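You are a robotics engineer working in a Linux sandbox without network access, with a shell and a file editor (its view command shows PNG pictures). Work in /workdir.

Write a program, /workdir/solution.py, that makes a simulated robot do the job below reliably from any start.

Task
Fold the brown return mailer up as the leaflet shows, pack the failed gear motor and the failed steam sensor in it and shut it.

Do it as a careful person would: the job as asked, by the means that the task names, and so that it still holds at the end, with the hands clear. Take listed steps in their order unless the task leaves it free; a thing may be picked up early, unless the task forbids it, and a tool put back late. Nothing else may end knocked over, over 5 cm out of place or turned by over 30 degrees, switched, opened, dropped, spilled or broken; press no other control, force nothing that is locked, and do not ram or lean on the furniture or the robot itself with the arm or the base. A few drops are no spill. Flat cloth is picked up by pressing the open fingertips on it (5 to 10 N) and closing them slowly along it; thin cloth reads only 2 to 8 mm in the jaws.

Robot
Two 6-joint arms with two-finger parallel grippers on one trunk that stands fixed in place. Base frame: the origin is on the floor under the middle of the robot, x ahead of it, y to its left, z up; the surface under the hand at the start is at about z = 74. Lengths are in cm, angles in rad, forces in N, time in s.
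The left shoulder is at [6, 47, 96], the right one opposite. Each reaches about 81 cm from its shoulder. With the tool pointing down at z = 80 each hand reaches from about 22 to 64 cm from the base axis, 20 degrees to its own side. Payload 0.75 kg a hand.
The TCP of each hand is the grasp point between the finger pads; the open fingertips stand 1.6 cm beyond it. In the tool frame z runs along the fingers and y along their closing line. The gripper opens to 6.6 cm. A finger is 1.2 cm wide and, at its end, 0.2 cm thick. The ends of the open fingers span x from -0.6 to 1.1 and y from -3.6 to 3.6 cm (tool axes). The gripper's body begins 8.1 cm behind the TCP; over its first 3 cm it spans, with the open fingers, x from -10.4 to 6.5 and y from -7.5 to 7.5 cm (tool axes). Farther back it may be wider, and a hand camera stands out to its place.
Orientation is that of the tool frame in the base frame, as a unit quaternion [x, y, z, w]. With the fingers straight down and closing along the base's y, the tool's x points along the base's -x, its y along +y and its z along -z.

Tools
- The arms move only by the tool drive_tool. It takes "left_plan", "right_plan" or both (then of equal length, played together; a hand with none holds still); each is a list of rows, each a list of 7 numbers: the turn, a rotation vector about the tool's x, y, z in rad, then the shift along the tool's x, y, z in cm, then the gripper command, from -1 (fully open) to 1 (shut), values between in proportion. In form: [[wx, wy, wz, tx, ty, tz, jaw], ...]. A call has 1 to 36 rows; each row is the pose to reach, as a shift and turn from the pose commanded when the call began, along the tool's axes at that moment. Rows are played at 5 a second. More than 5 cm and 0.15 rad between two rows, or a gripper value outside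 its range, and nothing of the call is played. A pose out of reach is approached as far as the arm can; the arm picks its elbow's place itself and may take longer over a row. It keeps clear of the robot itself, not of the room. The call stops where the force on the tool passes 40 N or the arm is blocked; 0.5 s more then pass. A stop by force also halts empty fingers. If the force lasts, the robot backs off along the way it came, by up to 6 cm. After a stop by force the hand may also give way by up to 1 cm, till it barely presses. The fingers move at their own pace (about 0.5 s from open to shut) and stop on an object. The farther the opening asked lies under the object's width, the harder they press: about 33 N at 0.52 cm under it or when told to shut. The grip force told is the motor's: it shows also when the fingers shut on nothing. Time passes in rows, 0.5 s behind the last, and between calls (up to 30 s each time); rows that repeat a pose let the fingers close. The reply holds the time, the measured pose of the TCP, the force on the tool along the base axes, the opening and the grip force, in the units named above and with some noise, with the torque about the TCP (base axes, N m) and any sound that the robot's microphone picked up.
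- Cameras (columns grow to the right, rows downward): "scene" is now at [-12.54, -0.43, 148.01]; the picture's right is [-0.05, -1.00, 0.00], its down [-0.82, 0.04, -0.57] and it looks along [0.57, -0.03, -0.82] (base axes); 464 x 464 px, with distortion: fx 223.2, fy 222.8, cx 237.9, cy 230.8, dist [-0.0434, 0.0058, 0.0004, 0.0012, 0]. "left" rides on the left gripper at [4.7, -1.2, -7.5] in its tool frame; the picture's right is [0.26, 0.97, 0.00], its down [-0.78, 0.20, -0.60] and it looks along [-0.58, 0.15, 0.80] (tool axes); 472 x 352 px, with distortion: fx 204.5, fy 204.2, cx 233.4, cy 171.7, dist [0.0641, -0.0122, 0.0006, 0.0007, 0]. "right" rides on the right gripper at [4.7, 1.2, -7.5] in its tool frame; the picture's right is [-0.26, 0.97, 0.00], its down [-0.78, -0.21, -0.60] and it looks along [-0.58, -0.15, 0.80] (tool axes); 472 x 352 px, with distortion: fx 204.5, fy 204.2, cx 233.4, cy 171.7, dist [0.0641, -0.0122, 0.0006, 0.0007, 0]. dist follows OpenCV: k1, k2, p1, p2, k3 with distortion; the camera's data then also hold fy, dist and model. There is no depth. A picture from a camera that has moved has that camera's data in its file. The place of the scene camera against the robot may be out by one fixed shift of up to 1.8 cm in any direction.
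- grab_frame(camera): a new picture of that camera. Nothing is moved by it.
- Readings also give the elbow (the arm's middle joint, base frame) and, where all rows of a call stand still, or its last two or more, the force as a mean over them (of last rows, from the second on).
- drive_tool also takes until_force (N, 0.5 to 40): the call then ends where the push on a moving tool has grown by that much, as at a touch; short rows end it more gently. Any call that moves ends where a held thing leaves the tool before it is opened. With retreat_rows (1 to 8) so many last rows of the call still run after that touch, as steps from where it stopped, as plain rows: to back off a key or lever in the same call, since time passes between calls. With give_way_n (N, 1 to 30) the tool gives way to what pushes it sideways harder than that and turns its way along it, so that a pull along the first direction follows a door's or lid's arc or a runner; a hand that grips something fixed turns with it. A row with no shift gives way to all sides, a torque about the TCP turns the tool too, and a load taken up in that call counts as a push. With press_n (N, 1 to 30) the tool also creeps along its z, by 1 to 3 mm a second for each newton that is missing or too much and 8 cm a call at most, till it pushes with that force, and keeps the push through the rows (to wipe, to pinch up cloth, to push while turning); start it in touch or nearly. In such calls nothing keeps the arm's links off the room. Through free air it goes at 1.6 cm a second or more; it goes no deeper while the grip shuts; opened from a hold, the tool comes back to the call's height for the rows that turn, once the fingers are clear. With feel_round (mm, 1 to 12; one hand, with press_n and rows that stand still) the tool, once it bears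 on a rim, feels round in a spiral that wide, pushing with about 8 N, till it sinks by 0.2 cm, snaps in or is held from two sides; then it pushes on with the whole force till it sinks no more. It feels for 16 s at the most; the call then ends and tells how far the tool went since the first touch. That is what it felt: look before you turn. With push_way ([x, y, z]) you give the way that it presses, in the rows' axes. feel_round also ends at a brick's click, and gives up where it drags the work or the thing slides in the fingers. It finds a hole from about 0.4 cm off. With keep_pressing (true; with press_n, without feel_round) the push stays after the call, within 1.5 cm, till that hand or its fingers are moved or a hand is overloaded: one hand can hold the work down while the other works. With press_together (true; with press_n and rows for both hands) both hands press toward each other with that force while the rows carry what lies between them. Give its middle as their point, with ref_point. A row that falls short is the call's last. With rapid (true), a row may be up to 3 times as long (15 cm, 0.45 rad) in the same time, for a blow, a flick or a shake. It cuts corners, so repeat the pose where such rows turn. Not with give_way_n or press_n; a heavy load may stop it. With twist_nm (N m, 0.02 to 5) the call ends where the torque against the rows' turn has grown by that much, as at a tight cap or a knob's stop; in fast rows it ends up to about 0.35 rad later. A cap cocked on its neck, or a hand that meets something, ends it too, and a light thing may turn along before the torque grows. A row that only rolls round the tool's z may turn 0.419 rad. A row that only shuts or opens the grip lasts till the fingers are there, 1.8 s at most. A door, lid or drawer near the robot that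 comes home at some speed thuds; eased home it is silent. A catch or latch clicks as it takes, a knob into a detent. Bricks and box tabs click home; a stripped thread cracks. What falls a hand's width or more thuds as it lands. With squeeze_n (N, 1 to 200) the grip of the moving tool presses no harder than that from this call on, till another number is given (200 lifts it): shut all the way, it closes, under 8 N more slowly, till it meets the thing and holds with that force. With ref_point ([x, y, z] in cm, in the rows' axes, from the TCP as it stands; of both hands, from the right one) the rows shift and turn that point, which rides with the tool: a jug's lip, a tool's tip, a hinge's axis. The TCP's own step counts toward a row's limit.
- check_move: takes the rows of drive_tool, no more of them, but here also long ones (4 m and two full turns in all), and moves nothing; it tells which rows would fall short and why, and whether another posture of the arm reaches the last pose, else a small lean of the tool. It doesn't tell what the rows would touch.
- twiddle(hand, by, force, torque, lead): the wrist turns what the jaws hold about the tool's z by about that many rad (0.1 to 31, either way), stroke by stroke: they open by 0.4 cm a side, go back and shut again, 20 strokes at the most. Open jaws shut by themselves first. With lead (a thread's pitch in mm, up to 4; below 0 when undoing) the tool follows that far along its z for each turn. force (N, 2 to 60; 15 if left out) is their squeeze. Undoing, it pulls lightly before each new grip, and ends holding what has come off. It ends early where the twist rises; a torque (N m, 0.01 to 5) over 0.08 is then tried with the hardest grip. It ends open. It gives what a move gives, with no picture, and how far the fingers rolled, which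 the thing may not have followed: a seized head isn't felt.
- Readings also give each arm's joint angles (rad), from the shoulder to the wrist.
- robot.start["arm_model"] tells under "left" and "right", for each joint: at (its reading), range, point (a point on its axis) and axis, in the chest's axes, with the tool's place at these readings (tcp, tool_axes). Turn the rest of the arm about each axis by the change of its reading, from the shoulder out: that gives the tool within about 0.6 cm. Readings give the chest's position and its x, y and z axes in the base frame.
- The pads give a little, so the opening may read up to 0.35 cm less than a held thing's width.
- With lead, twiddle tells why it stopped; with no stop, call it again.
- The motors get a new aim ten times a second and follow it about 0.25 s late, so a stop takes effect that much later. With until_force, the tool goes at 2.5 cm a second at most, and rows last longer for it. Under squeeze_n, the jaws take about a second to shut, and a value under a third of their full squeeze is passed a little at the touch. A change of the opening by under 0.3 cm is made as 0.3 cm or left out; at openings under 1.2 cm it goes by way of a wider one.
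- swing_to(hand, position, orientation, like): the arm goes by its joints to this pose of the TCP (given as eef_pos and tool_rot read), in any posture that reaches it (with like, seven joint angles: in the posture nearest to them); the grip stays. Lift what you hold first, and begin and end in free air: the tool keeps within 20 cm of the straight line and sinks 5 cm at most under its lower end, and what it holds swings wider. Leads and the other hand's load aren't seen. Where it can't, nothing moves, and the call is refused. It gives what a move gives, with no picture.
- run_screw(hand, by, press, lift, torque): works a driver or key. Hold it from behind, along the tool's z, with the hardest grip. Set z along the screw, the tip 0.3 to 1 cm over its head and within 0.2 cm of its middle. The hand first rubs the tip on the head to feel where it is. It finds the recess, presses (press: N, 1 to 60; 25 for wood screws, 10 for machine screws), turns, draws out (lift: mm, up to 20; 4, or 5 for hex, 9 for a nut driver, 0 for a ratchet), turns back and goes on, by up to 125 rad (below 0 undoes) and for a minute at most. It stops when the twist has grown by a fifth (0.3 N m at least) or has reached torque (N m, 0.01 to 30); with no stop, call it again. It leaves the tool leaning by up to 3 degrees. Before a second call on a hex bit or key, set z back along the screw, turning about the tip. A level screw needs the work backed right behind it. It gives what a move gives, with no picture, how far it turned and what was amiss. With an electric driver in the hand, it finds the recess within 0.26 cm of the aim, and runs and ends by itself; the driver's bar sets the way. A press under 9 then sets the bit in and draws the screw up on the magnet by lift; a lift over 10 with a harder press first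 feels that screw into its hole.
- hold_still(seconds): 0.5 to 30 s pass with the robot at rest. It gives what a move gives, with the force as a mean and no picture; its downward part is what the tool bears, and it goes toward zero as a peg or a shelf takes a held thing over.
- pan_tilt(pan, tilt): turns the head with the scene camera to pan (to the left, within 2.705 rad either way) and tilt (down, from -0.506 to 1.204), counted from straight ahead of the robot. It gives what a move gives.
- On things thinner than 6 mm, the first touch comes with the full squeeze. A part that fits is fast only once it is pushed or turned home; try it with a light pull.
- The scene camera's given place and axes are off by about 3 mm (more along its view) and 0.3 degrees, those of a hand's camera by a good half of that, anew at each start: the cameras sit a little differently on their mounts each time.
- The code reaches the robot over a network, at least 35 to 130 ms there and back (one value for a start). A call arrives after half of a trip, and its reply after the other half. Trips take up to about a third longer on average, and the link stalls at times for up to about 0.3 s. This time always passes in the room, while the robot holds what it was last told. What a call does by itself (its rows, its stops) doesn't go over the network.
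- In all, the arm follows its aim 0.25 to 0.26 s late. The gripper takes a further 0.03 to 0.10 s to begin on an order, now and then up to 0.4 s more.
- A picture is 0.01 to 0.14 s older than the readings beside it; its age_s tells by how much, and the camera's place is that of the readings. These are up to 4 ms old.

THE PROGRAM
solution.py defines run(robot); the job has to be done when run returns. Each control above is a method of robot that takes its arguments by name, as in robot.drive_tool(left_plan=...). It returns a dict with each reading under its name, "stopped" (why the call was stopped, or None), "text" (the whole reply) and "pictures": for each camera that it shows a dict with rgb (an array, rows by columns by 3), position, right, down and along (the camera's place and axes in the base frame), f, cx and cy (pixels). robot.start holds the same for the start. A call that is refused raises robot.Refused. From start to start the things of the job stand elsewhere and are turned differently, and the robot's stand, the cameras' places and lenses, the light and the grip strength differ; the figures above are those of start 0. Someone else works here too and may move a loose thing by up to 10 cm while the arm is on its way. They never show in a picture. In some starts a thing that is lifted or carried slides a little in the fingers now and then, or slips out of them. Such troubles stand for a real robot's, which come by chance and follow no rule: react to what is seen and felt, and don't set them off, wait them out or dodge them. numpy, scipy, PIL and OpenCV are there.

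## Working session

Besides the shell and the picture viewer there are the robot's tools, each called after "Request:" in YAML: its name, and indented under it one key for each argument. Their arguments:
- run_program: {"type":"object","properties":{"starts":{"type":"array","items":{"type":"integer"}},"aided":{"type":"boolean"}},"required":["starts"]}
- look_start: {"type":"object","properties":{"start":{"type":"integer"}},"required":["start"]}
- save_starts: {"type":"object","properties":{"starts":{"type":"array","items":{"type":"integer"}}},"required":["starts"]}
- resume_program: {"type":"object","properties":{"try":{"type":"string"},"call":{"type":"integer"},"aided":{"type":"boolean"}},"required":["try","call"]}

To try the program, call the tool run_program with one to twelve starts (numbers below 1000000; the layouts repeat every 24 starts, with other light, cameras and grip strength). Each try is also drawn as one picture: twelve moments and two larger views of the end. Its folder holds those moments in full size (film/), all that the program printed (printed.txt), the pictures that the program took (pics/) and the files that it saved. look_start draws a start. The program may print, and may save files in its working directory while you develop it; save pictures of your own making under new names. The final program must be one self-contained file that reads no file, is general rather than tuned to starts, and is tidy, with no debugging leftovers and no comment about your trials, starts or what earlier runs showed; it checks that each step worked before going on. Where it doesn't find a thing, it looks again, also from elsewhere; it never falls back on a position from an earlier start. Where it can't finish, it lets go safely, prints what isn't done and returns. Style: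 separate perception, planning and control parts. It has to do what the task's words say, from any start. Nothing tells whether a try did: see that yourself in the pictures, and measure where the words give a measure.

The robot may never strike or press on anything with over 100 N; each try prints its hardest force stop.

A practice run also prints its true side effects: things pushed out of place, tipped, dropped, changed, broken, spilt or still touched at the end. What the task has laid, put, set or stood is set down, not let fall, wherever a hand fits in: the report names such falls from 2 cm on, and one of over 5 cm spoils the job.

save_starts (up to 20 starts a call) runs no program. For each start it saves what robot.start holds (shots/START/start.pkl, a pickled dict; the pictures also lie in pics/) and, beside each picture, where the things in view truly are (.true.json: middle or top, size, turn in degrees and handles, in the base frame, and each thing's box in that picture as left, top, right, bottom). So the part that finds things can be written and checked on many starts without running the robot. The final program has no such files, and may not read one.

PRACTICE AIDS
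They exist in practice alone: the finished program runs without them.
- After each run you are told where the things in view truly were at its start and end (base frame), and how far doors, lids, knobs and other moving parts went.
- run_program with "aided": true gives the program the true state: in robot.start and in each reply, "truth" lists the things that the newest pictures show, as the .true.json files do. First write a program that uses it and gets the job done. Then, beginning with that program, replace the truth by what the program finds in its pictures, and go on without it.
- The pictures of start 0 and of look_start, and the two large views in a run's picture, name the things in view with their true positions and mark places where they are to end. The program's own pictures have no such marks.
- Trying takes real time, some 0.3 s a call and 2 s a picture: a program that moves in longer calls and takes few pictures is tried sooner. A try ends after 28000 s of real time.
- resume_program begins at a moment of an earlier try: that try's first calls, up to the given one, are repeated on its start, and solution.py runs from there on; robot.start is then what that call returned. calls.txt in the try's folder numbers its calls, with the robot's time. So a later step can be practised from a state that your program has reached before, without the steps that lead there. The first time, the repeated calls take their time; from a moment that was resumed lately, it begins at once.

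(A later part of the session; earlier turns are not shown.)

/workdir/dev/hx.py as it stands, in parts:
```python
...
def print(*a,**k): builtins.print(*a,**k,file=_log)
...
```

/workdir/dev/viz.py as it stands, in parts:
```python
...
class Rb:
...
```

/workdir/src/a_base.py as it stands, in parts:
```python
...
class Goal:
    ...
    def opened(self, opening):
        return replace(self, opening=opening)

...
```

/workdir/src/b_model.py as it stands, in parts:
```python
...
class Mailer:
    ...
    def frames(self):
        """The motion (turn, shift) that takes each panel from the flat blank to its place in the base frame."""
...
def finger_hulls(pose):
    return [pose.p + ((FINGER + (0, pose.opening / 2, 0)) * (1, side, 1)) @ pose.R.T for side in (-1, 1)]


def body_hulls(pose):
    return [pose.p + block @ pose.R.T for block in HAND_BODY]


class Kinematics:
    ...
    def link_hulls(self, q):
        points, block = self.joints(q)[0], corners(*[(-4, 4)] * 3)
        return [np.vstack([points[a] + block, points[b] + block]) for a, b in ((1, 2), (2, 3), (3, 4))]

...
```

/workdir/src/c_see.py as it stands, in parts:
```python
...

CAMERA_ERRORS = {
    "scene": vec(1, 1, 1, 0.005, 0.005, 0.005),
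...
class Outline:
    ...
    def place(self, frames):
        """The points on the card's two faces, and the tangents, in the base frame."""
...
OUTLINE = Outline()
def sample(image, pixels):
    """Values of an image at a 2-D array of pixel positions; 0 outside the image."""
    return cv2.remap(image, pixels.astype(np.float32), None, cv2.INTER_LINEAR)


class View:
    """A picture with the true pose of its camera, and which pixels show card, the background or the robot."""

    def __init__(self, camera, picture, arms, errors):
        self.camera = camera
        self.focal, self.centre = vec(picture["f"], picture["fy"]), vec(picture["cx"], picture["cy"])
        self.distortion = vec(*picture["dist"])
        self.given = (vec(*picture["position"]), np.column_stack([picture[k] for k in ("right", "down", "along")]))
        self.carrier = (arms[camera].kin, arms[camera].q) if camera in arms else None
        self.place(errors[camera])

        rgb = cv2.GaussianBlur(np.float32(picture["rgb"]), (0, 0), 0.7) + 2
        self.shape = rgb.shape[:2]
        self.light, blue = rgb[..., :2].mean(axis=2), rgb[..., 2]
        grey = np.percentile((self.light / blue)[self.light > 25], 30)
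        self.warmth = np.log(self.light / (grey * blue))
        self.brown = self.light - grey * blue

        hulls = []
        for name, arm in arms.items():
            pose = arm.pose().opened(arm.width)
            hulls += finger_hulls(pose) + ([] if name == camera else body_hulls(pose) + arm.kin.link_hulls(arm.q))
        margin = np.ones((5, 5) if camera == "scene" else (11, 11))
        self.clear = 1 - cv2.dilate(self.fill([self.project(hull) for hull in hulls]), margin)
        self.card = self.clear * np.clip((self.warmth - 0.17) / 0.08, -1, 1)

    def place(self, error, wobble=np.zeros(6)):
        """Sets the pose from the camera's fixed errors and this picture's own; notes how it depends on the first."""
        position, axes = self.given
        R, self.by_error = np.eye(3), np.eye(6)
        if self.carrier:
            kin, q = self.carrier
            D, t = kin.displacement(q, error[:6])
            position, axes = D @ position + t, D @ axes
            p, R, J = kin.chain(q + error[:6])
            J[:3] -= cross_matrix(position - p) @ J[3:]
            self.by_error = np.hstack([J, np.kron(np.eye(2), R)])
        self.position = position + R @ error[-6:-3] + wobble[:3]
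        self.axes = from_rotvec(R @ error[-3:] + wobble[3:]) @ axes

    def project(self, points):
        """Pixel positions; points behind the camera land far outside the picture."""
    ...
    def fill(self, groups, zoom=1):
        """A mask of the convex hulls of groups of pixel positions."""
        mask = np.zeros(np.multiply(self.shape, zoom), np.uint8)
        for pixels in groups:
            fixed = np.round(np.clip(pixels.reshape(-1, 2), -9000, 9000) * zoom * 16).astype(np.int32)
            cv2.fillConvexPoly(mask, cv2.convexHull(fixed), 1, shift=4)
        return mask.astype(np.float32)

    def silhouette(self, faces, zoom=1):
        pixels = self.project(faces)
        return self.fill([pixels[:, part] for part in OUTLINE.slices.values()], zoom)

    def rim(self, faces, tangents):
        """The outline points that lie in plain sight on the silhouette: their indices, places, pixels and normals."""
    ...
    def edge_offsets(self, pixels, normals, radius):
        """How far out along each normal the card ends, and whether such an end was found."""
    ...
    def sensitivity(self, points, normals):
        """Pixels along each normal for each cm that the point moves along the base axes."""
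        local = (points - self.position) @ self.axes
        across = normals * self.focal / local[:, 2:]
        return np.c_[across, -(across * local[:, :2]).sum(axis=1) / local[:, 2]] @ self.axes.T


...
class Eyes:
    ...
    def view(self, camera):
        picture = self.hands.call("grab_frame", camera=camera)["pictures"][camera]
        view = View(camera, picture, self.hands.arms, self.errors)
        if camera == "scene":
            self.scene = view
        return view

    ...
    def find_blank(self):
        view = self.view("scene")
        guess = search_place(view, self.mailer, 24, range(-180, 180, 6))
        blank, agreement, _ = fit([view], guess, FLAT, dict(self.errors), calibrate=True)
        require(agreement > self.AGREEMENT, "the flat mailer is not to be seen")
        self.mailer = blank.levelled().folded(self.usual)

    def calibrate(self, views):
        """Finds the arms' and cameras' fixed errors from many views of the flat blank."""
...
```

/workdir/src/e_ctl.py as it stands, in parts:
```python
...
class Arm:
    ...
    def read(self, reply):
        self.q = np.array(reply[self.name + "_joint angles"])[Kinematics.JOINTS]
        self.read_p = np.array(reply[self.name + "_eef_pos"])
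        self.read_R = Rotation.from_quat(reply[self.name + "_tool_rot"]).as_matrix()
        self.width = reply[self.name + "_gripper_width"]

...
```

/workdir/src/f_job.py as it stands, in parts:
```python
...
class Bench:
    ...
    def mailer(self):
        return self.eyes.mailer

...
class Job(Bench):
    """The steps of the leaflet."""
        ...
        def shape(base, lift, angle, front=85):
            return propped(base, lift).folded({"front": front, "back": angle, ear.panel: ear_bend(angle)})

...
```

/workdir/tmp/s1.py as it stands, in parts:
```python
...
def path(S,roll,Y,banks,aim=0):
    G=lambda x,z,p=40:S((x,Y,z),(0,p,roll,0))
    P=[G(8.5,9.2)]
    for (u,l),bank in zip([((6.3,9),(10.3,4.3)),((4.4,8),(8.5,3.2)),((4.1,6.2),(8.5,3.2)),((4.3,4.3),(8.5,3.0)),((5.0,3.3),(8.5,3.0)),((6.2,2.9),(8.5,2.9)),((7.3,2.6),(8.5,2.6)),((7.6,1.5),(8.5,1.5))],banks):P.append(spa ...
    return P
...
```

```bash
cd /workdir; cat tmp/t3.py; cat dev/t1.py; cat shots/1/pics/*scene*.true.json | head -c 2500; ls runs/072_start23; cat runs/072_start23/solution.py; cat runs/072_start23/log.txt | tail -30
```

```text
import sys;sys.path.insert(0,'/workdir/dev')
from viz import *
import c_see
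CAL={23:([-0.49,-0.26,0.02,1.84,0.11,-1.76],[1.12,0.14,-0.24,-1.98,-0.79,-1.09]),1:([-0.7,-0.71,0.7,3.23,-1.63,-0.77],[2.19,0.47,-0.5,-6.13,-0.12,-0.72]),2:([0.1,-0.3,0.16,1.01,-0.7,2.62],[-0.01,-0.01,0.36,1.49,-1.8,-1.11])}
_f=c_see.fit
def f(*a,**k):
    r=_f(*a,**k);print('  agreement %.2f'%r[1]);return r
c_see.fit=f
ims=[]
for n in (23,1,2):
    S,st=pickle.load(open(f'/workdir/runs/028_start{n}/views.pkl','rb'))
    for sub in (range(16),range(0,16,2)):
        j=Job(Rb(st));j.eyes.find_blank();V=[j.eyes.scene];rg=[st['pictures']['scene']['rgb']];t=time.time()
        for i,(h,c,r) in enumerate(S):
            if i//2 not in sub:continue
            j.hands[h].read(r)
            V.append(View(h,c,{h:j.hands[h]},j.eyes.errors));rg.append(c['rgb'])
        j.eyes.calibrate(V);E=j.eyes.errors
        print(n,f'{time.time()-t:.1f}s',j.mailer.origin,round(j.mailer.heading-90,1),E['scene'][:3],np.degrees(E['scene'][3:]),'\n   ',np.degrees(E[LEFT][:6])-CAL[n][0],E[LEFT][6:9],np.degrees(E[RIGHT][:6])-CAL[n][1],E[RIGHT][6:9])
    if n==1:ims=[draw(v,r,j.mailer) for v,r in zip(V,rg)][:9]
cv2.imwrite('/workdir/tmp/a.png',mont(ims,3))
import sys;sys.path.insert(0,'/workdir/src')
from f_job import *
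import pickle,json,glob,time
np.set_printoptions(precision=2,suppress=True,linewidth=200)
class Rb:
    class Refused(Exception):pass
    def __init__(s,st):s.start=st
    def grab_frame(s,camera):return dict(s.start,text='')
for n in range(24):
    st=pickle.load(open(f'/workdir/shots/{n}/start.pkl','rb'))
    th={x['name']:x for f in glob.glob(f'/workdir/shots/{n}/pics/*scene*.true.json') for x in json.load(open(f))['things']}
    j=Job(Rb(st));t=time.time();j.eyes.find_blank();m=th['brown return mailer'];e=j.mailer.origin-m['centre'];o=f"{n} {time.time()-t:.1f}s {e[:2]} {j.mailer.heading-90-m['yaw']:.1f}"
    for p in PARTS:
        try:
            c,hd=j.locate(p);T=th['failed '+p.name];o+=f" | {(c-T['centre']-e)[:2]}"+(f" {wrapped(hd-T['yaw'],180):.0f}" if p.blue else '')
        except Trouble as x:o+=' | '+str(x)
    print(o)
{"time_s": 0.0, "things": [{"name": "brown return mailer", "centre": [35.2, -6.2, 74.1], "size": [16.6, 9.8, 0.3], "yaw": -109.0, "tilt": 0, "foot_top_z": [74.0, 74.3], "box": [214, 203, 260, 231]}, {"name": "failed gear motor", "centre": [36.1, 24.7, 74.9], "size": [4.9, 4.9, 1.9], "yaw": -3.0, "tilt": 0, "foot_top_z": [74.0, 75.9], "box": [154, 215, 167, 226]}, {"name": "brown return mailer inside", "top": [35.6, -6.4, 74.3], "size": [12.2, 7.1], "yaw": -109.0}, {"name": "failed steam sensor", "centre": [37.8, -33.8, 74.9], "size": [5.4, 2.8, 1.8], "yaw": 15.0, "tilt": 0, "foot_top_z": [74.0, 75.8], "box": [298, 198, 309, 211]}, {"name": "brown return mailer left front ear", "centre": [31.3, 5.8, 74.1], "handles": [[32.1, 7.2, 74.1]], "moves": "turns", "axis": [0.95, -0.33, 0.0], "pivot": [30.4, 3.9, 74.1], "now": -0.0, "shut_open": [90.0, 0.0], "box": [202, 221, 215, 234]}, {"name": "brown return mailer left wall top", "centre": [39.9, 7.5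, 74.1], "moves": "turns", "axis": [0.95, -0.33, 0.0], "pivot": [39.8, 7.1, 74.1], "now": -0.0, "shut_open": [90.0, 0.0], "box": [199, 201, 207, 219]}, {"name": "brown return mailer left inner wall", "centre": [40.9, 10.4, 74.1], "handles": [[41.6, 12.4, 74.1]], "moves": "turns", "axis": [0.95, -0.33, 0.0], "pivot": [40.0, 7.8, 74.1], "now": -0.0, "shut_open": [90.0, 0.0], "box": [186, 199, 206, 219]}, {"name": "brown return mailer left outer wall", "centre": [38.9, 4.4, 74.1], "moves": "turns", "axis": [0.95, -0.33, 0.0], "pivot": [37.9, 1.6, 74.1], "now": -0.0, "shut_open": [90.0, 0.0], "box": [201, 200, 221, 223]}, {"name": "brown return mailer front wall", "centre": [27.9, -3.7, 74.1], "moves": "turns", "axis": [0.33, 0.95, 0.0], "pivot": [30.6, -4.6, 74.1], "now": 0.0, "shut_open": [90.0, 0.0], "box": [211, 223, 255, 243]}, {"name": "brown return mailer right wall top", "centre": [30.5, -19.9, 74.1], "moves": "turns", "axis": [-0.95, 0.33, 0.0], "pivot": [30.6, -19.6, 74.1], "now": -0.0, "shut_open": [90.0, 0.0], "box": [271, 214, 276, 234]}, {"name": "brown return mailer right outer wall", "centre": [31.5, -16.9, 74.1], "moves": "turns", "axis": [-0.95, 0.33, 0.0], "pivot": [32.5, -14.1, 74.1], "now": -0.0, "shut_open": [90.0, 0.0], "box": [256, 210, 274, 234]}, {"name": "brown return mailer left back ear", "centre": [45.7, 0.8, 74.1], "handles": [[45.9, 2.4, 74.1]], "moves": "turns", "axis": [0.95, -0.33, 0.0], "pivot": [45.3, -1.2, 74.1], "now": 0.0, "shut_open": [90.0, 0.0], "box": [212, 193, 225, 203]}, {"namcalls.txt
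film
film.png
log.txt
pics
printed.txt
solution.py
import sys; sys.path.insert(0,'/workdir/dev')
from ops import *
def run(robot):
    b=Dev(robot,23);b.mem['assume']={}
    roll(b,R_);leave_wall(b,R_);release(b,L);grip_lid(b,R_,85,HOME(R_,39,0,-102));side_wall(b,L);release(b,R_);b.pic('scene',L,R_)
  !! 150 ['heard: click']
[150] down 0.5 [38.8, 0.2, 74.2] -80.0 t0 F=85 B=84 L=1 lfe=87 rfe=90 lbe=89 rbe=90 ro=90 rt=80 ri=100 | r tip[ 7.89 -0.44  2.17] F[  2. -11.  21.] w0.85 g18
  !! 152 ['stopped in row 13 (left hand): the arm was blocked; the commanded pose is now the measured one']
[152] free [35.1, -7.0, 79.6] -77.0 t17 F=88? B=88 lfe=86 rfe=89 lbe=88 rbe=89 lo=2 ro=90 rt=79 ri=100 lw=-1 rw=-2 | r tip[ 6.77  1.98 12.99] F[-3.  2. -0.] w6.59 g0
[154] released [38.1, -0.9, 74.1] -78.0 t0 F=88 B=88? lfe=86? rfe=89 lbe=88? rbe=89 lo=14? lt=1 li=1 ro=90 rt=80 ri=100 lw=-2 rw=-1 | l tip[19.4  -0.35 15.3 ] F[ 6. -3. -0.] w6.59 g0
[158] grip [38.1, -0.9, 74.2] -78.0 t0 F=88 B=89 lfe=86? rfe=89 lbe=81 rbe=89 lo=14? lt=1? li=1? ro=90 rt=80 ri=100 lw=-2 rw=-1 | r tip[5.57 5.14 6.76] F[ 2. -5.  2.] w0.18 g33
[163] upright [39.3, 0.1, 74.4] -103.0 t3 F=88 B=89 lfe=86? rfe=89 lbe=81 rbe=89 lo=14? lt=1? li=1? ro=90 rt=80 ri=100 lw=-2 rw=-1 | r tip[5.65 5.28 6.69] F[ 3. -2. 16.] w0.18 g33
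[166] lifted [39.7, 0.4, 78.4] -104.0 t2 F=88? B=89 L=-2 lfe=86? rfe=89 lbe=81? rbe=89 lt=1 li=1 ro=90 rt=80 ri=100 lw=-2? rw=-1 | r tip[ 5.91  5.14 10.62] F[ 4. -2. -1.] w0.18 g34
[169] under [39.8, 0.3, 78.4] -104.0 t2 F=88? B=89 L=-2 lfe=86? rfe=89 lbe=81? rbe=89 lt=1 li=1 ro=90 rt=80 ri=100 lw=-2? rw=-1 | l tip[18.94 -1.67  1.07] F[ 1. -3.  3.] w0.0 g26
[171] down [39.7, 0.4, 74.6] -103.0 t3 F=88? B=89 lfe=86 rfe=89 lbe=81? rbe=89 lo=13 lt=7 li=7 ro=90 rt=80 ri=100 lw=-2? rw=-1 | r tip[5.89 5.25 6.8 ] F[-1.  0.  9.] w0.18 g33
[172] up [39.7, 0.3, 74.6] -103.0 t3 F=88? B=89? lfe=89 rfe=89? lbe=89 rbe=89 lo=84 lt=4 li=3 ro=90 rt=80 ri=100 lw=-1 rw=-1 | l tip[ 8.7  -1.39  8.56] F[ 4. -6.  2.] w0.0 g25
[173] roll (6.3, 9) [39.7, 0.3, 74.4] -103.0 t1 F=88? B=89? L=-1 lfe=90 rfe=89? lbe=90 rbe=89 lo=90 lt=29 li=12 ro=90 rt=80 ri=100 lw=-1 rw=-1 | l tip[ 6.35 -1.13  8.75] F[ 4. -6.  4.] w6.14 g0
[174] roll (4.4, 8) [39.6, 0.3, 74.3] -102.0 t1 F=88? B=89? L=-2 lfe=90 rfe=89? lbe=90 rbe=89 lo=90 lt=63 li=10 ro=90 rt=80 ri=100 lw=-1 rw=-1 | l tip[ 4.54 -1.09  7.59] F[ 5. -5.  4.] w6.14 g0
[175] roll (4.1, 6.0) [39.6, 0.3, 74.2] -102.0 t1 F=89 B=89? L=-2 lfe=90 rfe=89? lbe=90 rbe=89 lo=90 lt=97 li=9 ro=90 rt=80 ri=100 lw=-1? rw=-1 | l tip[ 4.02 -1.48  5.36] F[-0.  3. -3.] w5.03 g2
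[176] roll (4.3, 4.2) [39.6, 0.2, 74.2] -103.0 t0 F=89 B=89? L=-2 lfe=90 rfe=89? lbe=90 rbe=89 lo=90 lt=99 li=26 ro=90 rt=80 ri=100 lw=-1? rw=-1 | l tip[ 4.05 -1.56  3.85] F[ 2. -2. -1.] w4.51 g1
[177] roll (5.0, 3.2) [39.7, 0.1, 74.2] -103.0 t0 F=89 B=89? L=-2 lfe=90 rfe=89? lbe=90 rbe=89 lo=90 lt=99 li=45 ro=90 rt=80 ri=100 lw=-1? rw=-1 | l tip[ 5.06 -1.43  2.93] F[ 5. -5.  3.] w3.33 g1
[178] roll (6.2, 3.0) [39.7, 0.1, 74.1] -102.0 t0 F=89 B=89? L=-2 lfe=90 rfe=89? lbe=90 rbe=89 lo=90 lt=99 li=59 ro=90 rt=80 ri=100 lw=-1? rw=-1 | l tip[ 6.04 -1.23  2.69] F[ 5. -4.  3.] w2.29 g5
[179] roll (6.9, 3.0) [39.7, 0.1, 74.1] -102.0 t0 F=89 B=89? L=-2 lfe=89 rfe=89? lbe=89 rbe=89 lo=89 lt=84 li=82 ro=90 rt=80 ri=100 lw=-1? rw=-1 | l tip[ 6.58 -1.22  2.74] F[-6.  6.  1.] w1.78 g16
[180] squeezed 12 [39.7, 0.1, 74.1] -102.0 t0 F=89 B=89? L=-2 lfe=89 rfe=89? lbe=89 rbe=89 lo=89 lt=82 li=86 ro=90 rt=80 ri=100 lw=-1? rw=-1 | l tip[ 7.54 -1.22  2.73] F[-9.  7. -4.] w1.7 g10
[181] down 0.5 [39.7, 0.1, 74.1] -102.0 t0 F=89 B=89? L=-2 lfe=89 rfe=89? lbe=89 rbe=89 lo=89 lt=81 li=87 ro=90 rt=80 ri=100 lw=-1? rw=-1 | l tip[ 7.53 -1.11  2.53] F[-1. -7. 21.] w1.74 g12
[182] down 1.0 [39.7, 0.1, 74.1] -102.0 t0 F=89 B=89? L=-2 lfe=89 rfe=89? lbe=89 rbe=89 lo=89 lt=81 li=87 ro=90 rt=80 ri=100 lw=-1? rw=-1 | l tip[ 7.48 -1.    2.21] F[ 1. -9. 22.] w1.81 g13
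[183] down 1.4 [39.7, 0.1, 74.1] -102.0 t0 F=89 B=89? L=-2 lfe=89 rfe=89? lbe=89 rbe=89 lo=89 lt=79 li=90 ro=90 rt=80 ri=100 lw=-1? rw=-1 | l tip[ 7.48 -0.8   1.75] F[ 0. -9. 22.] w1.81 g13
  !! 184 ['stopped in row 3 (left hand): the held thing left the tool; the commanded pose is now the measured one']
[186] squeezed 20 [39.1, 0.6, 74.6] -103.0 t4 F=89? B=89 lfe=90 rfe=89? lbe=90 rbe=89 lo=90 lt=70 li=110 ro=90 rt=80 ri=100 lw=-1? rw=-1 | l tip[ 7.95 -0.85  2.42] F[-5.  5.  0.] w0.85 g21
[187] down 0.5 [39.3, 0.6, 74.2] -103.0 t0 F=89? B=89 L=-3 lfe=90 rfe=89? lbe=90 rbe=89 lo=90 lt=74 li=107 ro=90 rt=80 ri=100 lw=-1? rw=-1 | l tip[ 7.95 -0.89  1.84] F[  6. -16.  23.] w0.85 g21
  !! 188 ['heard: click']
[188] down 1.0 [39.3, 0.6, 74.2] -103.0 t0 F=89? B=89 L=-3 lfe=90 rfe=89? lbe=90 rbe=89 lo=90 lt=81 li=100 ro=90 rt=80 ri=100 lw=-1? rw=-1 | l tip[ 7.94 -0.82  1.66] F[  7. -18.  27.] w0.85 g22
  !! 190 ['stopped in row 14 (left hand): the arm was blocked; the commanded pose is now the measured one']
[190] free [35.8, 7.2, 79.6] -108.0 t17 F=89? B=88? L=2 lfe=89 rfe=89? lbe=89 rbe=89 lo=90 lt=81 li=98 ro=90 rt=80 ri=99 lw=-7 rw=-2 | l tip[ 6.74  1.93 12.53] F[-3.  2.  1.] w6.59 g1
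[192] released [39.0, 0.3, 74.1] -108.0 t0 F=89 B=89? T=-1 lfe=89 rfe=89? lbe=89 rbe=89? lo=90 lt=81 li=98 ro=90 rt=80 ri=99? rw=-2 | r tip[18.46  0.55 15.57] F[ 6. -3. -0.] w6.59 g0
```

```bash
cd /workdir; cat tmp/t4.py; sed -i 's/ims=\[draw(v,r,j.mailer) for v,r in zip(V,rg)\]\[:9\]/ims=[draw(v,r,j.mailer,mode=m) for v,r in list(zip(V,rg))[1:7] for m in (0,1)]/; s/mont(ims,3)/mont(ims,4)/' tmp/t3.py; python tmp/t3.py
```

```text
import sys;sys.path.insert(0,'/workdir/dev')
from viz import *
for n in range(0,24,2):
    st=pickle.load(open(f'/workdir/shots/{n}/start.pkl','rb'));o=f'{n}'
    for gam in(1,1.6,2.2):
        j=Job(Rb(st));j.eyes.find_blank();v=j.eyes.scene;m=j.mailer
        rgb=cv2.GaussianBlur((np.float32(st['pictures']['scene']['rgb'])/100)**gam,(0,0),0.7);l=rgb[...,:2].mean(2);b=rgb[...,2];k=np.percentile((l/(b+1e-3))[v.light>25],30);v.brown=(l-k*b)*100
        E=dict(j.eyes.errors);m,a,_=fit([v],m,FLAT,E,calibrate=True)
        i,P,u,nn=v.rim(*OUTLINE.place(m.frames()));off,ok=v.edge_offsets(u,nn,2);ok&=abs(off)<1.2
        c=u.mean(0);A=np.c_[nn,((u-c)*nn).sum(1)/50,np.cross(np.c_[u-c,0*off],np.c_[nn,0*off])[:,2]/50,np.ones(len(u))][ok];x=np.linalg.lstsq(A,off[ok],rcond=None)[0]
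        o+=f' | g{gam} bloom {x[-1]:.2f} rms {(off[ok]-A@x).std():.2f} along {E["scene"][:3]@v.axes[:,2]:.2f}'
    print(o)
  agreement 0.94
  agreement 0.87
23 2.3s [35.27 -1.84 74.  ] -81.5 [-0.37 -0.98 -1.17] [-0.08  0.06  0.01] 
    [-0.13  0.19 -0.16  0.01  0.03  0.06] [ 0.04  0.02 -0.11] [-0.01  0.41 -0.44 -0.01  0.04 -0.08] [-0.33  0.12 -0.  ]
  agreement 0.94
  agreement 0.89
23 1.0s [35.31 -1.89 74.  ] -81.5 [-0.34 -1.02 -1.17] [-0.08  0.06 -0.  ] 
    [-0.09  0.21 -0.23 -0.    0.02  0.05] [ 0.03  0.04 -0.09] [-0.08  0.32 -0.36  0.02  0.02 -0.14] [-0.34  0.09  0.02]
  agreement 0.96
  agreement 0.73
1 1.4s [35.48 -6.65 74.  ] -109.2 [ 0.84 -0.78 -1.8 ] [-0.07 -0.1  -0.18] 
    [ 0.15  0.36 -0.64  0.05 -0.05  0.22] [-0.04 -0.03 -0.14] [-0.56 -0.07  0.34 -0.03 -0.08 -0.67] [-0.13  0.19  0.07]
  agreement 0.96
  agreement 0.73
1 0.6s [35.54 -6.61 74.  ] -109.2 [ 0.9  -0.76 -1.79] [-0.08 -0.1  -0.15] 
    [ 0.06  0.21 -0.53  0.06 -0.12  0.2 ] [-0.07 -0.01 -0.06] [-0.6  -0.16  0.32  0.   -0.15 -0.65] [-0.09  0.22  0.09]
  agreement 0.91
  agreement 0.81
2 1.4s [40.29 -1.96 74.  ] -121.0 [ 0.4  -0.07 -1.15] [-0.32 -0.03  0.16] 
    [-0.25  0.3  -0.45 -0.01 -0.09 -0.19] [0.   0.16 0.02] [-0.33  0.29 -0.38  0.01 -0.01 -0.26] [-0.2   0.15  0.05]
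  agreement 0.91
  agreement 0.80
2 0.7s [40.31 -1.96 74.  ] -121.1 [ 0.42 -0.07 -1.16] [-0.3  -0.04  0.13] 
    [-0.27  0.25 -0.43 -0.03 -0.14 -0.21] [-0.01  0.17  0.06] [-0.31  0.33 -0.44  0.03 -0.   -0.22] [-0.17  0.13  0.01]
```

View /workdir/tmp/a.png

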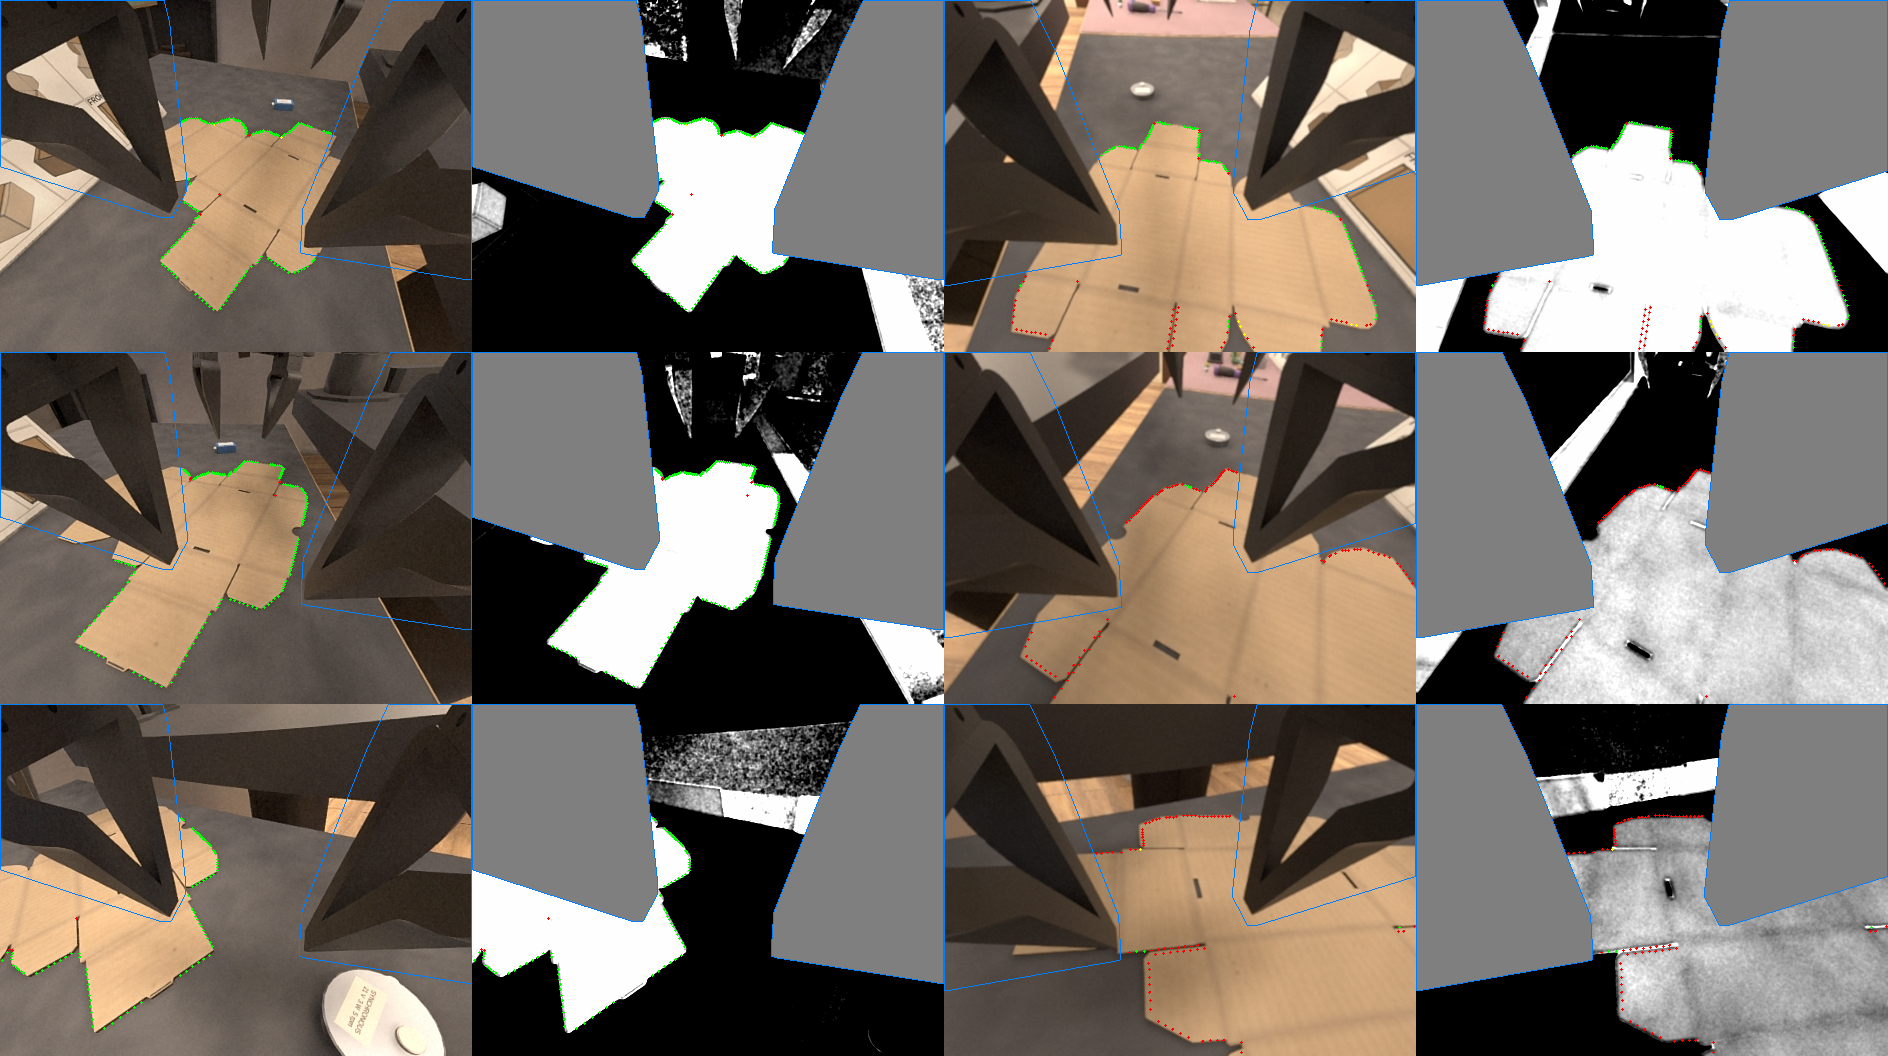

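```bash
cd /workdir; cat > tmp/t5.py <<'E'
import sys;sys.path.insert(0,'/workdir/dev')
from viz import *
for n in (23,1,2):
    S,st=pickle.load(open(f'/workdir/runs/028_start{n}/views.pkl','rb'))
    j=Job(Rb(st));j.eyes.find_blank();V=[j.eyes.scene];rg=[st['pictures']['scene']['rgb']]
    for i,(h,c,r) in enumerate(S):
        j.hands[h].read(r);V.append(View(h,c,{h:j.hands[h]},j.eyes.errors));rg.append(c['rgb'])
    j.eyes.calibrate(V);O={}
    for v,r in zip(V,rg):
        rgb=cv2.GaussianBlur(np.float32(r),(0,0),0.7)+2;l=rgb[...,:2].mean(2);q=np.log(l/rgb[...,2]);s=v.silhouette(OUTLINE.place(j.mailer.frames())[0])
        ring=(cv2.dilate(s,np.ones((25,25)))-cv2.dilate(s,np.ones((9,9))))*v.clear>0;ins=cv2.erode(s,np.ones((5,5)))*v.clear>0
        O.setdefault(v.camera,[]).append((np.median(q[ring]),np.median(q[ins]),np.median(q[v.clear<0.5]),*np.percentile(q[l>25],(5,10,30)),np.median(l[ring])/100,np.median(l[ins])/100))
    for c,o in O.items():
        o=np.array(o);print(n,c,'table card finger p5 p10 p30 Ltable Lcard\n  ',o.min(0),'\n  ',o.max(0))
E
python tmp/t5.py
```

```text
23 scene table card finger p5 p10 p30 Ltable Lcard
   [0.15 0.51 0.26 0.13 0.14 0.16 0.8  1.67] 
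   [0.15 0.51 0.26 0.13 0.14 0.16 0.8  1.67]
23 left table card finger p5 p10 p30 Ltable Lcard
   [ 0.16  0.52  0.24 -0.58  0.11  0.18  0.63  1.52] 
   [0.19 0.53 0.32 0.17 0.17 0.24 0.85 1.92]
23 right table card finger p5 p10 p30 Ltable Lcard
   [0.09 0.45 0.17 0.06 0.08 0.1  0.52 1.23] 
   [0.12 0.47 0.3  0.1  0.11 0.29 0.69 1.47]
1 scene table card finger p5 p10 p30 Ltable Lcard
   [0.09 0.45 0.2  0.08 0.09 0.11 0.79 1.64] 
   [0.09 0.45 0.2  0.08 0.09 0.11 0.79 1.64]
1 left table card finger p5 p10 p30 Ltable Lcard
   [ 0.15  0.5   0.21 -0.42  0.09  0.15  0.74  1.61] 
   [0.16 0.51 0.3  0.15 0.16 0.2  1.   2.1 ]
1 right table card finger p5 p10 p30 Ltable Lcard
   [0.15 0.5  0.25 0.14 0.15 0.23 0.66 1.45] 
   [0.16 0.52 0.38 0.15 0.18 0.34 1.01 1.92]
2 scene table card finger p5 p10 p30 Ltable Lcard
   [0.1  0.45 0.21 0.07 0.08 0.11 0.7  1.5 ] 
   [0.1  0.45 0.21 0.07 0.08 0.11 0.7  1.5 ]
2 left table card finger p5 p10 p30 Ltable Lcard
   [ 0.08  0.44  0.15 -0.63  0.04  0.09  0.67  1.49] 
   [0.1  0.46 0.25 0.09 0.1  0.15 0.77 1.71]
2 right table card finger p5 p10 p30 Ltable Lcard
   [0.11 0.46 0.18 0.09 0.1  0.13 0.57 1.35] 
   [0.13 0.48 0.35 0.11 0.14 0.26 0.82 1.59]
```

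```bash
cd /workdir; cat > tmp/t5.py <<'E'
import sys;sys.path.insert(0,'/workdir/dev')
from viz import *
for n in range(24):
    st=pickle.load(open(f'/workdir/shots/{n}/start.pkl','rb'))
    j=Job(Rb(st));j.eyes.find_blank();o=f'{n} '
    for c in ('scene',LEFT,RIGHT):
        v=j.eyes.view(c);r=st['pictures'][c]['rgb']
        rgb=cv2.GaussianBlur(np.float32(r),(0,0),0.7)+2;l=rgb[...,:2].mean(2);q=np.log(l/rgb[...,2]);s=v.silhouette(OUTLINE.place(j.mailer.frames())[0])
        g=np.array([(x,y,74.) for x in range(26,56) for y in range(-40,40)]);px=v.project(g)[None];ok=(sample(v.clear*(1-cv2.dilate(s,np.ones((15,15)))),px)>0.99)
        ins=cv2.erode(s,np.ones((9,9)))*v.clear>0
        o+=f' | {c} {np.median(sample(q,px)[ok]):.2f} {np.median(q[ins]):.2f} L {np.median(sample(l,px)[ok]):.0f} {np.median(l[ins]):.0f}'
    print(o)
E
python tmp/t5.py 2>/dev/null
```

```text
0  | scene 0.15 0.51 L 65 156 | left nan nan L nan nan | right 0.18 0.53 L 78 203
1  | scene 0.10 0.45 L 80 162 | left 0.15 0.51 L 78 153 | right 0.15 0.51 L 83 180
2  | scene 0.10 0.45 L 66 150 | left 0.09 0.45 L 67 143 | right 0.11 0.46 L 75 176
3  | scene 0.13 0.48 L 79 174 | left 0.14 0.50 L 82 171 | right 0.11 0.46 L 88 191
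4  | scene 0.13 0.49 L 77 152 | left 0.07 0.43 L 72 150 | right 0.11 0.46 L 71 161
5  | scene 0.16 0.51 L 81 155 | left 0.14 0.50 L 87 152 | right 0.15 0.50 L 76 173
6  | scene 0.11 0.47 L 54 115 | left 0.22 0.57 L 81 155 | right 0.10 0.46 L 77 178
7  | scene 0.15 0.51 L 63 140 | left 0.17 0.53 L 73 154 | right 0.17 0.53 L 70 156
8  | scene 0.20 0.56 L 79 165 | left 0.13 0.50 L 79 153 | right 0.17 0.53 L 77 164
9  | scene 0.17 0.52 L 65 136 | left 0.21 0.57 L 59 118 | right 0.18 0.53 L 74 168
10  | scene 0.06 0.43 L 66 142 | left 0.10 0.46 L 82 166 | right 0.08 0.44 L 69 147
11  | scene 0.08 0.43 L 65 138 | left 0.12 0.48 L 68 132 | right 0.16 0.51 L 57 134
12  | scene 0.16 0.52 L 71 157 | left 0.20 0.55 L 72 155 | right 0.13 0.48 L 61 148
13  | scene 0.16 0.52 L 66 163 | left 0.07 0.44 L 69 151 | right 0.15 0.51 L 72 174
14  | scene 0.13 0.48 L 76 161 | left 0.21 0.58 L 76 135 | right 0.15 0.50 L 82 192
15  | scene 0.16 0.52 L 77 173 | left 0.14 0.50 L 65 137 | right 0.18 0.54 L 69 160
16  | scene 0.18 0.54 L 50 120 | left 0.16 0.52 L 79 164 | right 0.12 0.48 L 58 146
17  | scene 0.15 0.50 L 69 154 | left 0.17 0.52 L 79 168 | right 0.15 0.50 L 71 144
18  | scene 0.15 0.51 L 79 157 | left 0.09 0.45 L 82 158 | right 0.18 0.53 L 76 181
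19  | scene 0.02 0.38 L 67 142 | left 0.02 0.38 L 63 134 | right 0.00 0.37 L 63 143
20  | scene 0.11 0.47 L 64 125 | left 0.13 0.48 L 84 164 | right 0.09 0.44 L 82 173
21  | scene 0.19 0.55 L 63 132 | left 0.18 0.53 L 72 137 | right 0.17 0.53 L 65 153
22  | scene 0.11 0.47 L 62 134 | left 0.21 0.56 L 60 123 | right 0.15 0.51 L 60 134
23  | scene 0.15 0.51 L 80 165 | left 0.17 0.52 L 81 161 | right 0.09 0.45 L 68 156
```

```bash
cd /workdir; python - <<'E'
p='src/c_see.py';s=open(p).read()
a=s.index('        rgb = cv2.GaussianBlur(np.float32(picture["rgb"]), (0, 0), 0.7) + 2');b=s.index('    def place(self, error')
s=s[:a]+'''        self.shape, hulls = picture["rgb"].shape[:2], []
        for name, arm in arms.items():
            pose = arm.pose().opened(arm.width)
            hulls += finger_hulls(pose) + ([] if name == camera else body_hulls(pose) + arm.kin.link_hulls(arm.q))
        margin = np.ones((5, 5) if camera == "scene" else (11, 11))
        self.clear = 1 - cv2.dilate(self.fill([self.project(hull) for hull in hulls]), margin)

        rgb = cv2.GaussianBlur((np.float32(picture["rgb"]) + 2) ** GAMMA, (0, 0), 0.7)
        yellow, blue = rgb[..., :2].mean(axis=2), rgb[..., 2]
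        self.light, warmth = yellow ** (1 / GAMMA), np.log(yellow / blue) / GAMMA
        cast = colour_cast(warmth[(self.clear > 0) & (self.light > 35)])
        self.warmth, self.brown = warmth - cast, yellow - np.exp(cast * GAMMA) * blue
        self.card = self.clear * np.clip((self.warmth - CARD_WARMTH / 2) / 0.08, -1, 1)

'''+s[b:]
s=s.replace('''class View:
''','''def colour_cast(warmth):
    """The warmth of the grey table: the value for which most pixels show either the table or the card."""
    counts = np.convolve(np.histogram(warmth, 72, (-0.08, -0.08 + 2 * CARD_WARMTH))[0], np.ones(5), "same")
    return -0.08 + (np.argmax(counts[:36] + counts[36:]) + 0.5) * CARD_WARMTH / 36


class View:
''')
s=s.replace('''CAMERA_ERRORS = {''','''GAMMA = 1.6
CARD_WARMTH = 0.365
CAMERA_ERRORS = {''',1)
open(p,'w').write(s)
E
python tmp/t3.py; cat > tmp/t6.py <<'E'
import sys;sys.path.insert(0,'/workdir/dev')
from viz import *
acc={}
for n in (23,1,2):
    S,st=pickle.load(open(f'/workdir/runs/028_start{n}/views.pkl','rb'))
    j=Job(Rb(st));j.eyes.find_blank();V=[j.eyes.scene]
    for i,(h,c,r) in enumerate(S):
        j.hands[h].read(r);V.append(View(h,c,{h:j.hands[h]},j.eyes.errors))
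    j.eyes.calibrate(V);F=OUTLINE.place(j.mailer.frames())
    for v in V:
        i,P,u,nn=v.rim(*F)
        if not len(i):continue
        off,ok=v.edge_offsets(u,nn,4);g=v.sensitivity(P,nn);t=F[1][i];out=np.cross(t,UP);sc=np.abs((g*out).sum(1))
        for k,o,f,s,p in zip(i,off,ok,sc,P):
            if f and s>(1 if v.camera=='scene' else 4): acc.setdefault(k,[]).append((o/s,p[2]>74.1,v.camera=='scene'))
for name,sl in OUTLINE.slices.items():
    seg=[];cur=None
    for k in range(sl.start,sl.stop):
        if not OUTLINE.tangents[k].any():cur=[OUTLINE.points[k][:2],[]];seg.append(cur)
        cur[1]+=acc.get(k,[])
    o=''
    for p,l in seg:
        l=np.array(l).reshape(-1,3)
        if len(l)>12:
            m=lambda a:'%.2f'%np.median(a) if len(a)>3 else '-'
            o+=f' {p} top {m(l[(l[:,1]==1)&(l[:,2]==0),0])} bot {m(l[(l[:,1]==0)&(l[:,2]==0),0])} sc {m(l[l[:,2]==1,0])};'
    print(name,o)
E
python tmp/t6.py
```

```text
Traceback (most recent call last):
  File "/workdir/tmp/t3.py", line 13, in <module>
    j=Job(Rb(st));j.eyes.find_blank();V=[j.eyes.scene];rg=[st['pictures']['scene']['rgb']];t=time.time()
                  ~~~~~~~~~~~~~~~~~^^
  File "/workdir/src/c_see.py", line 324, in find_blank
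    guess = search_place(view, self.mailer, 24, range(-180, 180, 6))
  File "/workdir/src/c_see.py", line 254, in search_place
    rough = [best_shift(mailer.moved(0, by), radius)[1] for by in turns]
             ~~~~~~~~~~^^^^^^^^^^^^^^^^^^^^^^^^^^^^^
  File "/workdir/src/c_see.py", line 248, in best_shift
    scores = cv2.matchTemplate(area, template[y:y + h, x:x + w], cv2.TM_CCORR) / abs(template).sum()
             ~~~~~~~~~~~~~~~~~^^^^^^^^^^^^^^^^^^^^^^^^^^^^^^^^^^^^^^^^^^^^^^^^
cv2.error: OpenCV(4.12.0) /io/opencv/modules/imgproc/src/templmatch.cpp:1168: error: (-215:Assertion failed) (depth == CV_8U || depth == CV_32F) && type == _templ.type() && _img.dims() <= 2 in function 'matchTemplate'

Traceback (most recent call last):
  File "/workdir/tmp/t6.py", line 6, in <module>
    j=Job(Rb(st));j.eyes.find_blank();V=[j.eyes.scene]
                  ~~~~~~~~~~~~~~~~~^^
  File "/workdir/src/c_see.py", line 324, in find_blank
    guess = search_place(view, self.mailer, 24, range(-180, 180, 6))
  File "/workdir/src/c_see.py", line 254, in search_place
    rough = [best_shift(mailer.moved(0, by), radius)[1] for by in turns]
             ~~~~~~~~~~^^^^^^^^^^^^^^^^^^^^^^^^^^^^^
  File "/workdir/src/c_see.py", line 248, in best_shift
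    scores = cv2.matchTemplate(area, template[y:y + h, x:x + w], cv2.TM_CCORR) / abs(template).sum()
             ~~~~~~~~~~~~~~~~~^^^^^^^^^^^^^^^^^^^^^^^^^^^^^^^^^^^^^^^^^^^^^^^^
cv2.error: OpenCV(4.12.0) /io/opencv/modules/imgproc/src/templmatch.cpp:1168: error: (-215:Assertion failed) (depth == CV_8U || depth == CV_32F) && type == _templ.type() && _img.dims() <= 2 in function 'matchTemplate'
```

```bash
cd /workdir; sed -i 's|    return -0.08 + (np.argmax(counts\[:36\] + counts\[36:\]) + 0.5) \* CARD_WARMTH / 36|    return np.float32(-0.08 + (np.argmax(counts[:36] + counts[36:]) + 0.5) * CARD_WARMTH / 36)|' src/c_see.py; python tmp/t3.py; python tmp/t6.py
```

```text
  agreement 0.95
  agreement 0.90
23 2.1s [35.32 -1.9  74.  ] -81.5 [-0.8  -1.08 -0.74] [-0.05 -0.   -0.  ] 
    [-0.2   0.24 -0.19  0.06  0.03 -0.02] [ 0.09  0.06 -0.12] [-0.14  0.42 -0.42  0.01  0.06 -0.18] [-0.29  0.11 -0.04]
  agreement 0.95
  agreement 0.91
23 1.1s [35.35 -1.98 74.  ] -81.5 [-0.78 -1.13 -0.74] [-0.05 -0.   -0.02] 
    [-0.15  0.27 -0.28  0.06  0.01 -0.  ] [ 0.08  0.08 -0.11] [-0.24  0.25 -0.25  0.06  0.02 -0.28] [-0.3   0.08  0.01]
  agreement 0.96
  agreement 0.91
1 1.9s [35.62 -6.8  74.  ] -109.1 [ 0.57 -0.83 -1.39] [-0.15 -0.15 -0.14] 
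    [ 0.09  0.6  -0.92  0.1  -0.04  0.26] [ 0.01 -0.03 -0.2 ] [-0.66  0.14  0.11 -0.06 -0.09 -0.74] [-0.05  0.13 -0.08]
  agreement 0.96
  agreement 0.92
1 0.6s [35.67 -6.78 74.  ] -109.1 [ 0.62 -0.81 -1.39] [-0.15 -0.16 -0.14] 
    [ 0.03  0.41 -0.79  0.08 -0.14  0.2 ] [-0.01  0.   -0.1 ] [-0.69  0.1   0.07 -0.02 -0.11 -0.76] [-0.05  0.12 -0.04]
  agreement 0.90
  agreement 0.91
2 1.5s [40.37 -1.89 74.  ] -121.0 [ 0.09  0.08 -0.75] [-0.35 -0.08  0.16] 
    [-0.4   0.3  -0.41 -0.02 -0.09 -0.3 ] [ 0.05  0.18 -0.05] [-0.33  0.31 -0.46 -0.01 -0.04 -0.25] [-0.19  0.12  0.06]
  agreement 0.90
  agreement 0.91
2 0.7s [40.39 -1.92 74.  ] -121.1 [ 0.1   0.08 -0.76] [-0.34 -0.08  0.1 ] 
    [-0.39  0.22 -0.39 -0.04 -0.17 -0.29] [0.04 0.19 0.03] [-0.36  0.35 -0.49  0.01 -0.03 -0.23] [-0.17  0.11  0.03]
floor 
front  [  8.  -10.7] top -0.02 bot -0.02 sc -0.03;
back 
lid  [-7.2  20.18] top -0.05 bot - sc -;
flap  [-5.  25.3] top 0.03 bot - sc -0.04; [-6.2 24.5] top 0.03 bot 0.02 sc -0.03; [-6.6 23.4] top 0.09 bot -0.01 sc 0.12; [ 6.6  20.18] top 0.13 bot 0.02 sc 0.13; [ 6.6 23.4] top 0.06 bot 0.03 sc 0.02; [ 6.2 24.5] top 0.03 bot - sc -0.02; [ 5.  25.3] top -0.01 bot - sc 0.01;
left front ear  [-12.4  -5.4] top 0.01 bot -0.03 sc 0.04; [-12.4  -8.9] top 0.01 bot -0.01 sc 0.00; [-10.  -10.3] top 0.01 bot 0.02 sc 0.04;
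left back ear  [-12.4   5.4] top 0.01 bot -0.03 sc 0.07; [-12.4   8.9] top 0.03 bot 0.01 sc -0.04; [-10.   10.3] top 0.01 bot 0.05 sc -;
left wing  [-8.3  11.25] top 0.04 bot -0.05 sc -; [-9.2 11.8] top 0.07 bot 0.01 sc -; [-10.   12.5] top 0.13 bot 0.01 sc 0.08; [-11.   13.7] top 0.12 bot 0.02 sc 0.10; [-11.85  15.  ] top 0.12 bot 0.13 sc 0.13; [-11.85  17.9 ] top -0.03 bot 0.02 sc 0.03;
left outer  [-8.33 -5.  ] top 0.02 bot 0.04 sc -; [-14.14   5.  ] top 0.04 bot 0.03 sc -0.08;
left top  [-14.14  -4.65] top -0.01 bot -0.08 sc -; [-14.81   4.65] top -0.01 bot -0.04 sc -;
left inner  [-14.81  -4.6 ] top -0.00 bot -0.00 sc -0.01; [-20.35  -4.35] top 0.01 bot 0.02 sc 0.03; [-20.35   4.35] top -0.01 bot -0.02 sc -0.08;
right front ear  [12.4 -5.4] top 0.07 bot 0.01 sc 0.04; [12.4 -8.9] top 0.01 bot -0.06 sc 0.01; [ 10.  -10.3] top 0.01 bot 0.04 sc 0.00;
right back ear  [12.4  5.4] top 0.02 bot -0.02 sc 0.06; [12.4  8.9] top 0.02 bot 0.01 sc -0.06; [10.  10.3] top 0.03 bot 0.04 sc -;
right wing  [ 8.3  11.25] top 0.04 bot 0.01 sc -; [ 9.2 11.8] top 0.09 bot 0.02 sc -; [10.  12.5] top 0.12 bot 0.04 sc 0.05; [11.  13.7] top 0.12 bot 0.08 sc 0.09; [11.85 15.  ] top 0.16 bot 0.13 sc 0.19; [11.85 17.9 ] top -0.04 bot - sc -0.01;
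right outer  [ 8.33 -5.  ] top 0.06 bot 0.04 sc 0.02; [14.14  5.  ] top 0.04 bot 0.05 sc 0.01;
right top  [14.14 -4.65] top -0.01 bot -0.03 sc -; [14.81  4.65] top -0.00 bot -0.03 sc -;
right inner  [14.81 -4.6 ] top 0.00 bot -0.04 sc -0.03; [20.35 -4.35] top -0.00 bot 0.02 sc 0.05; [20.35  4.35] top 0.00 bot -0.02 sc -0.11;
```

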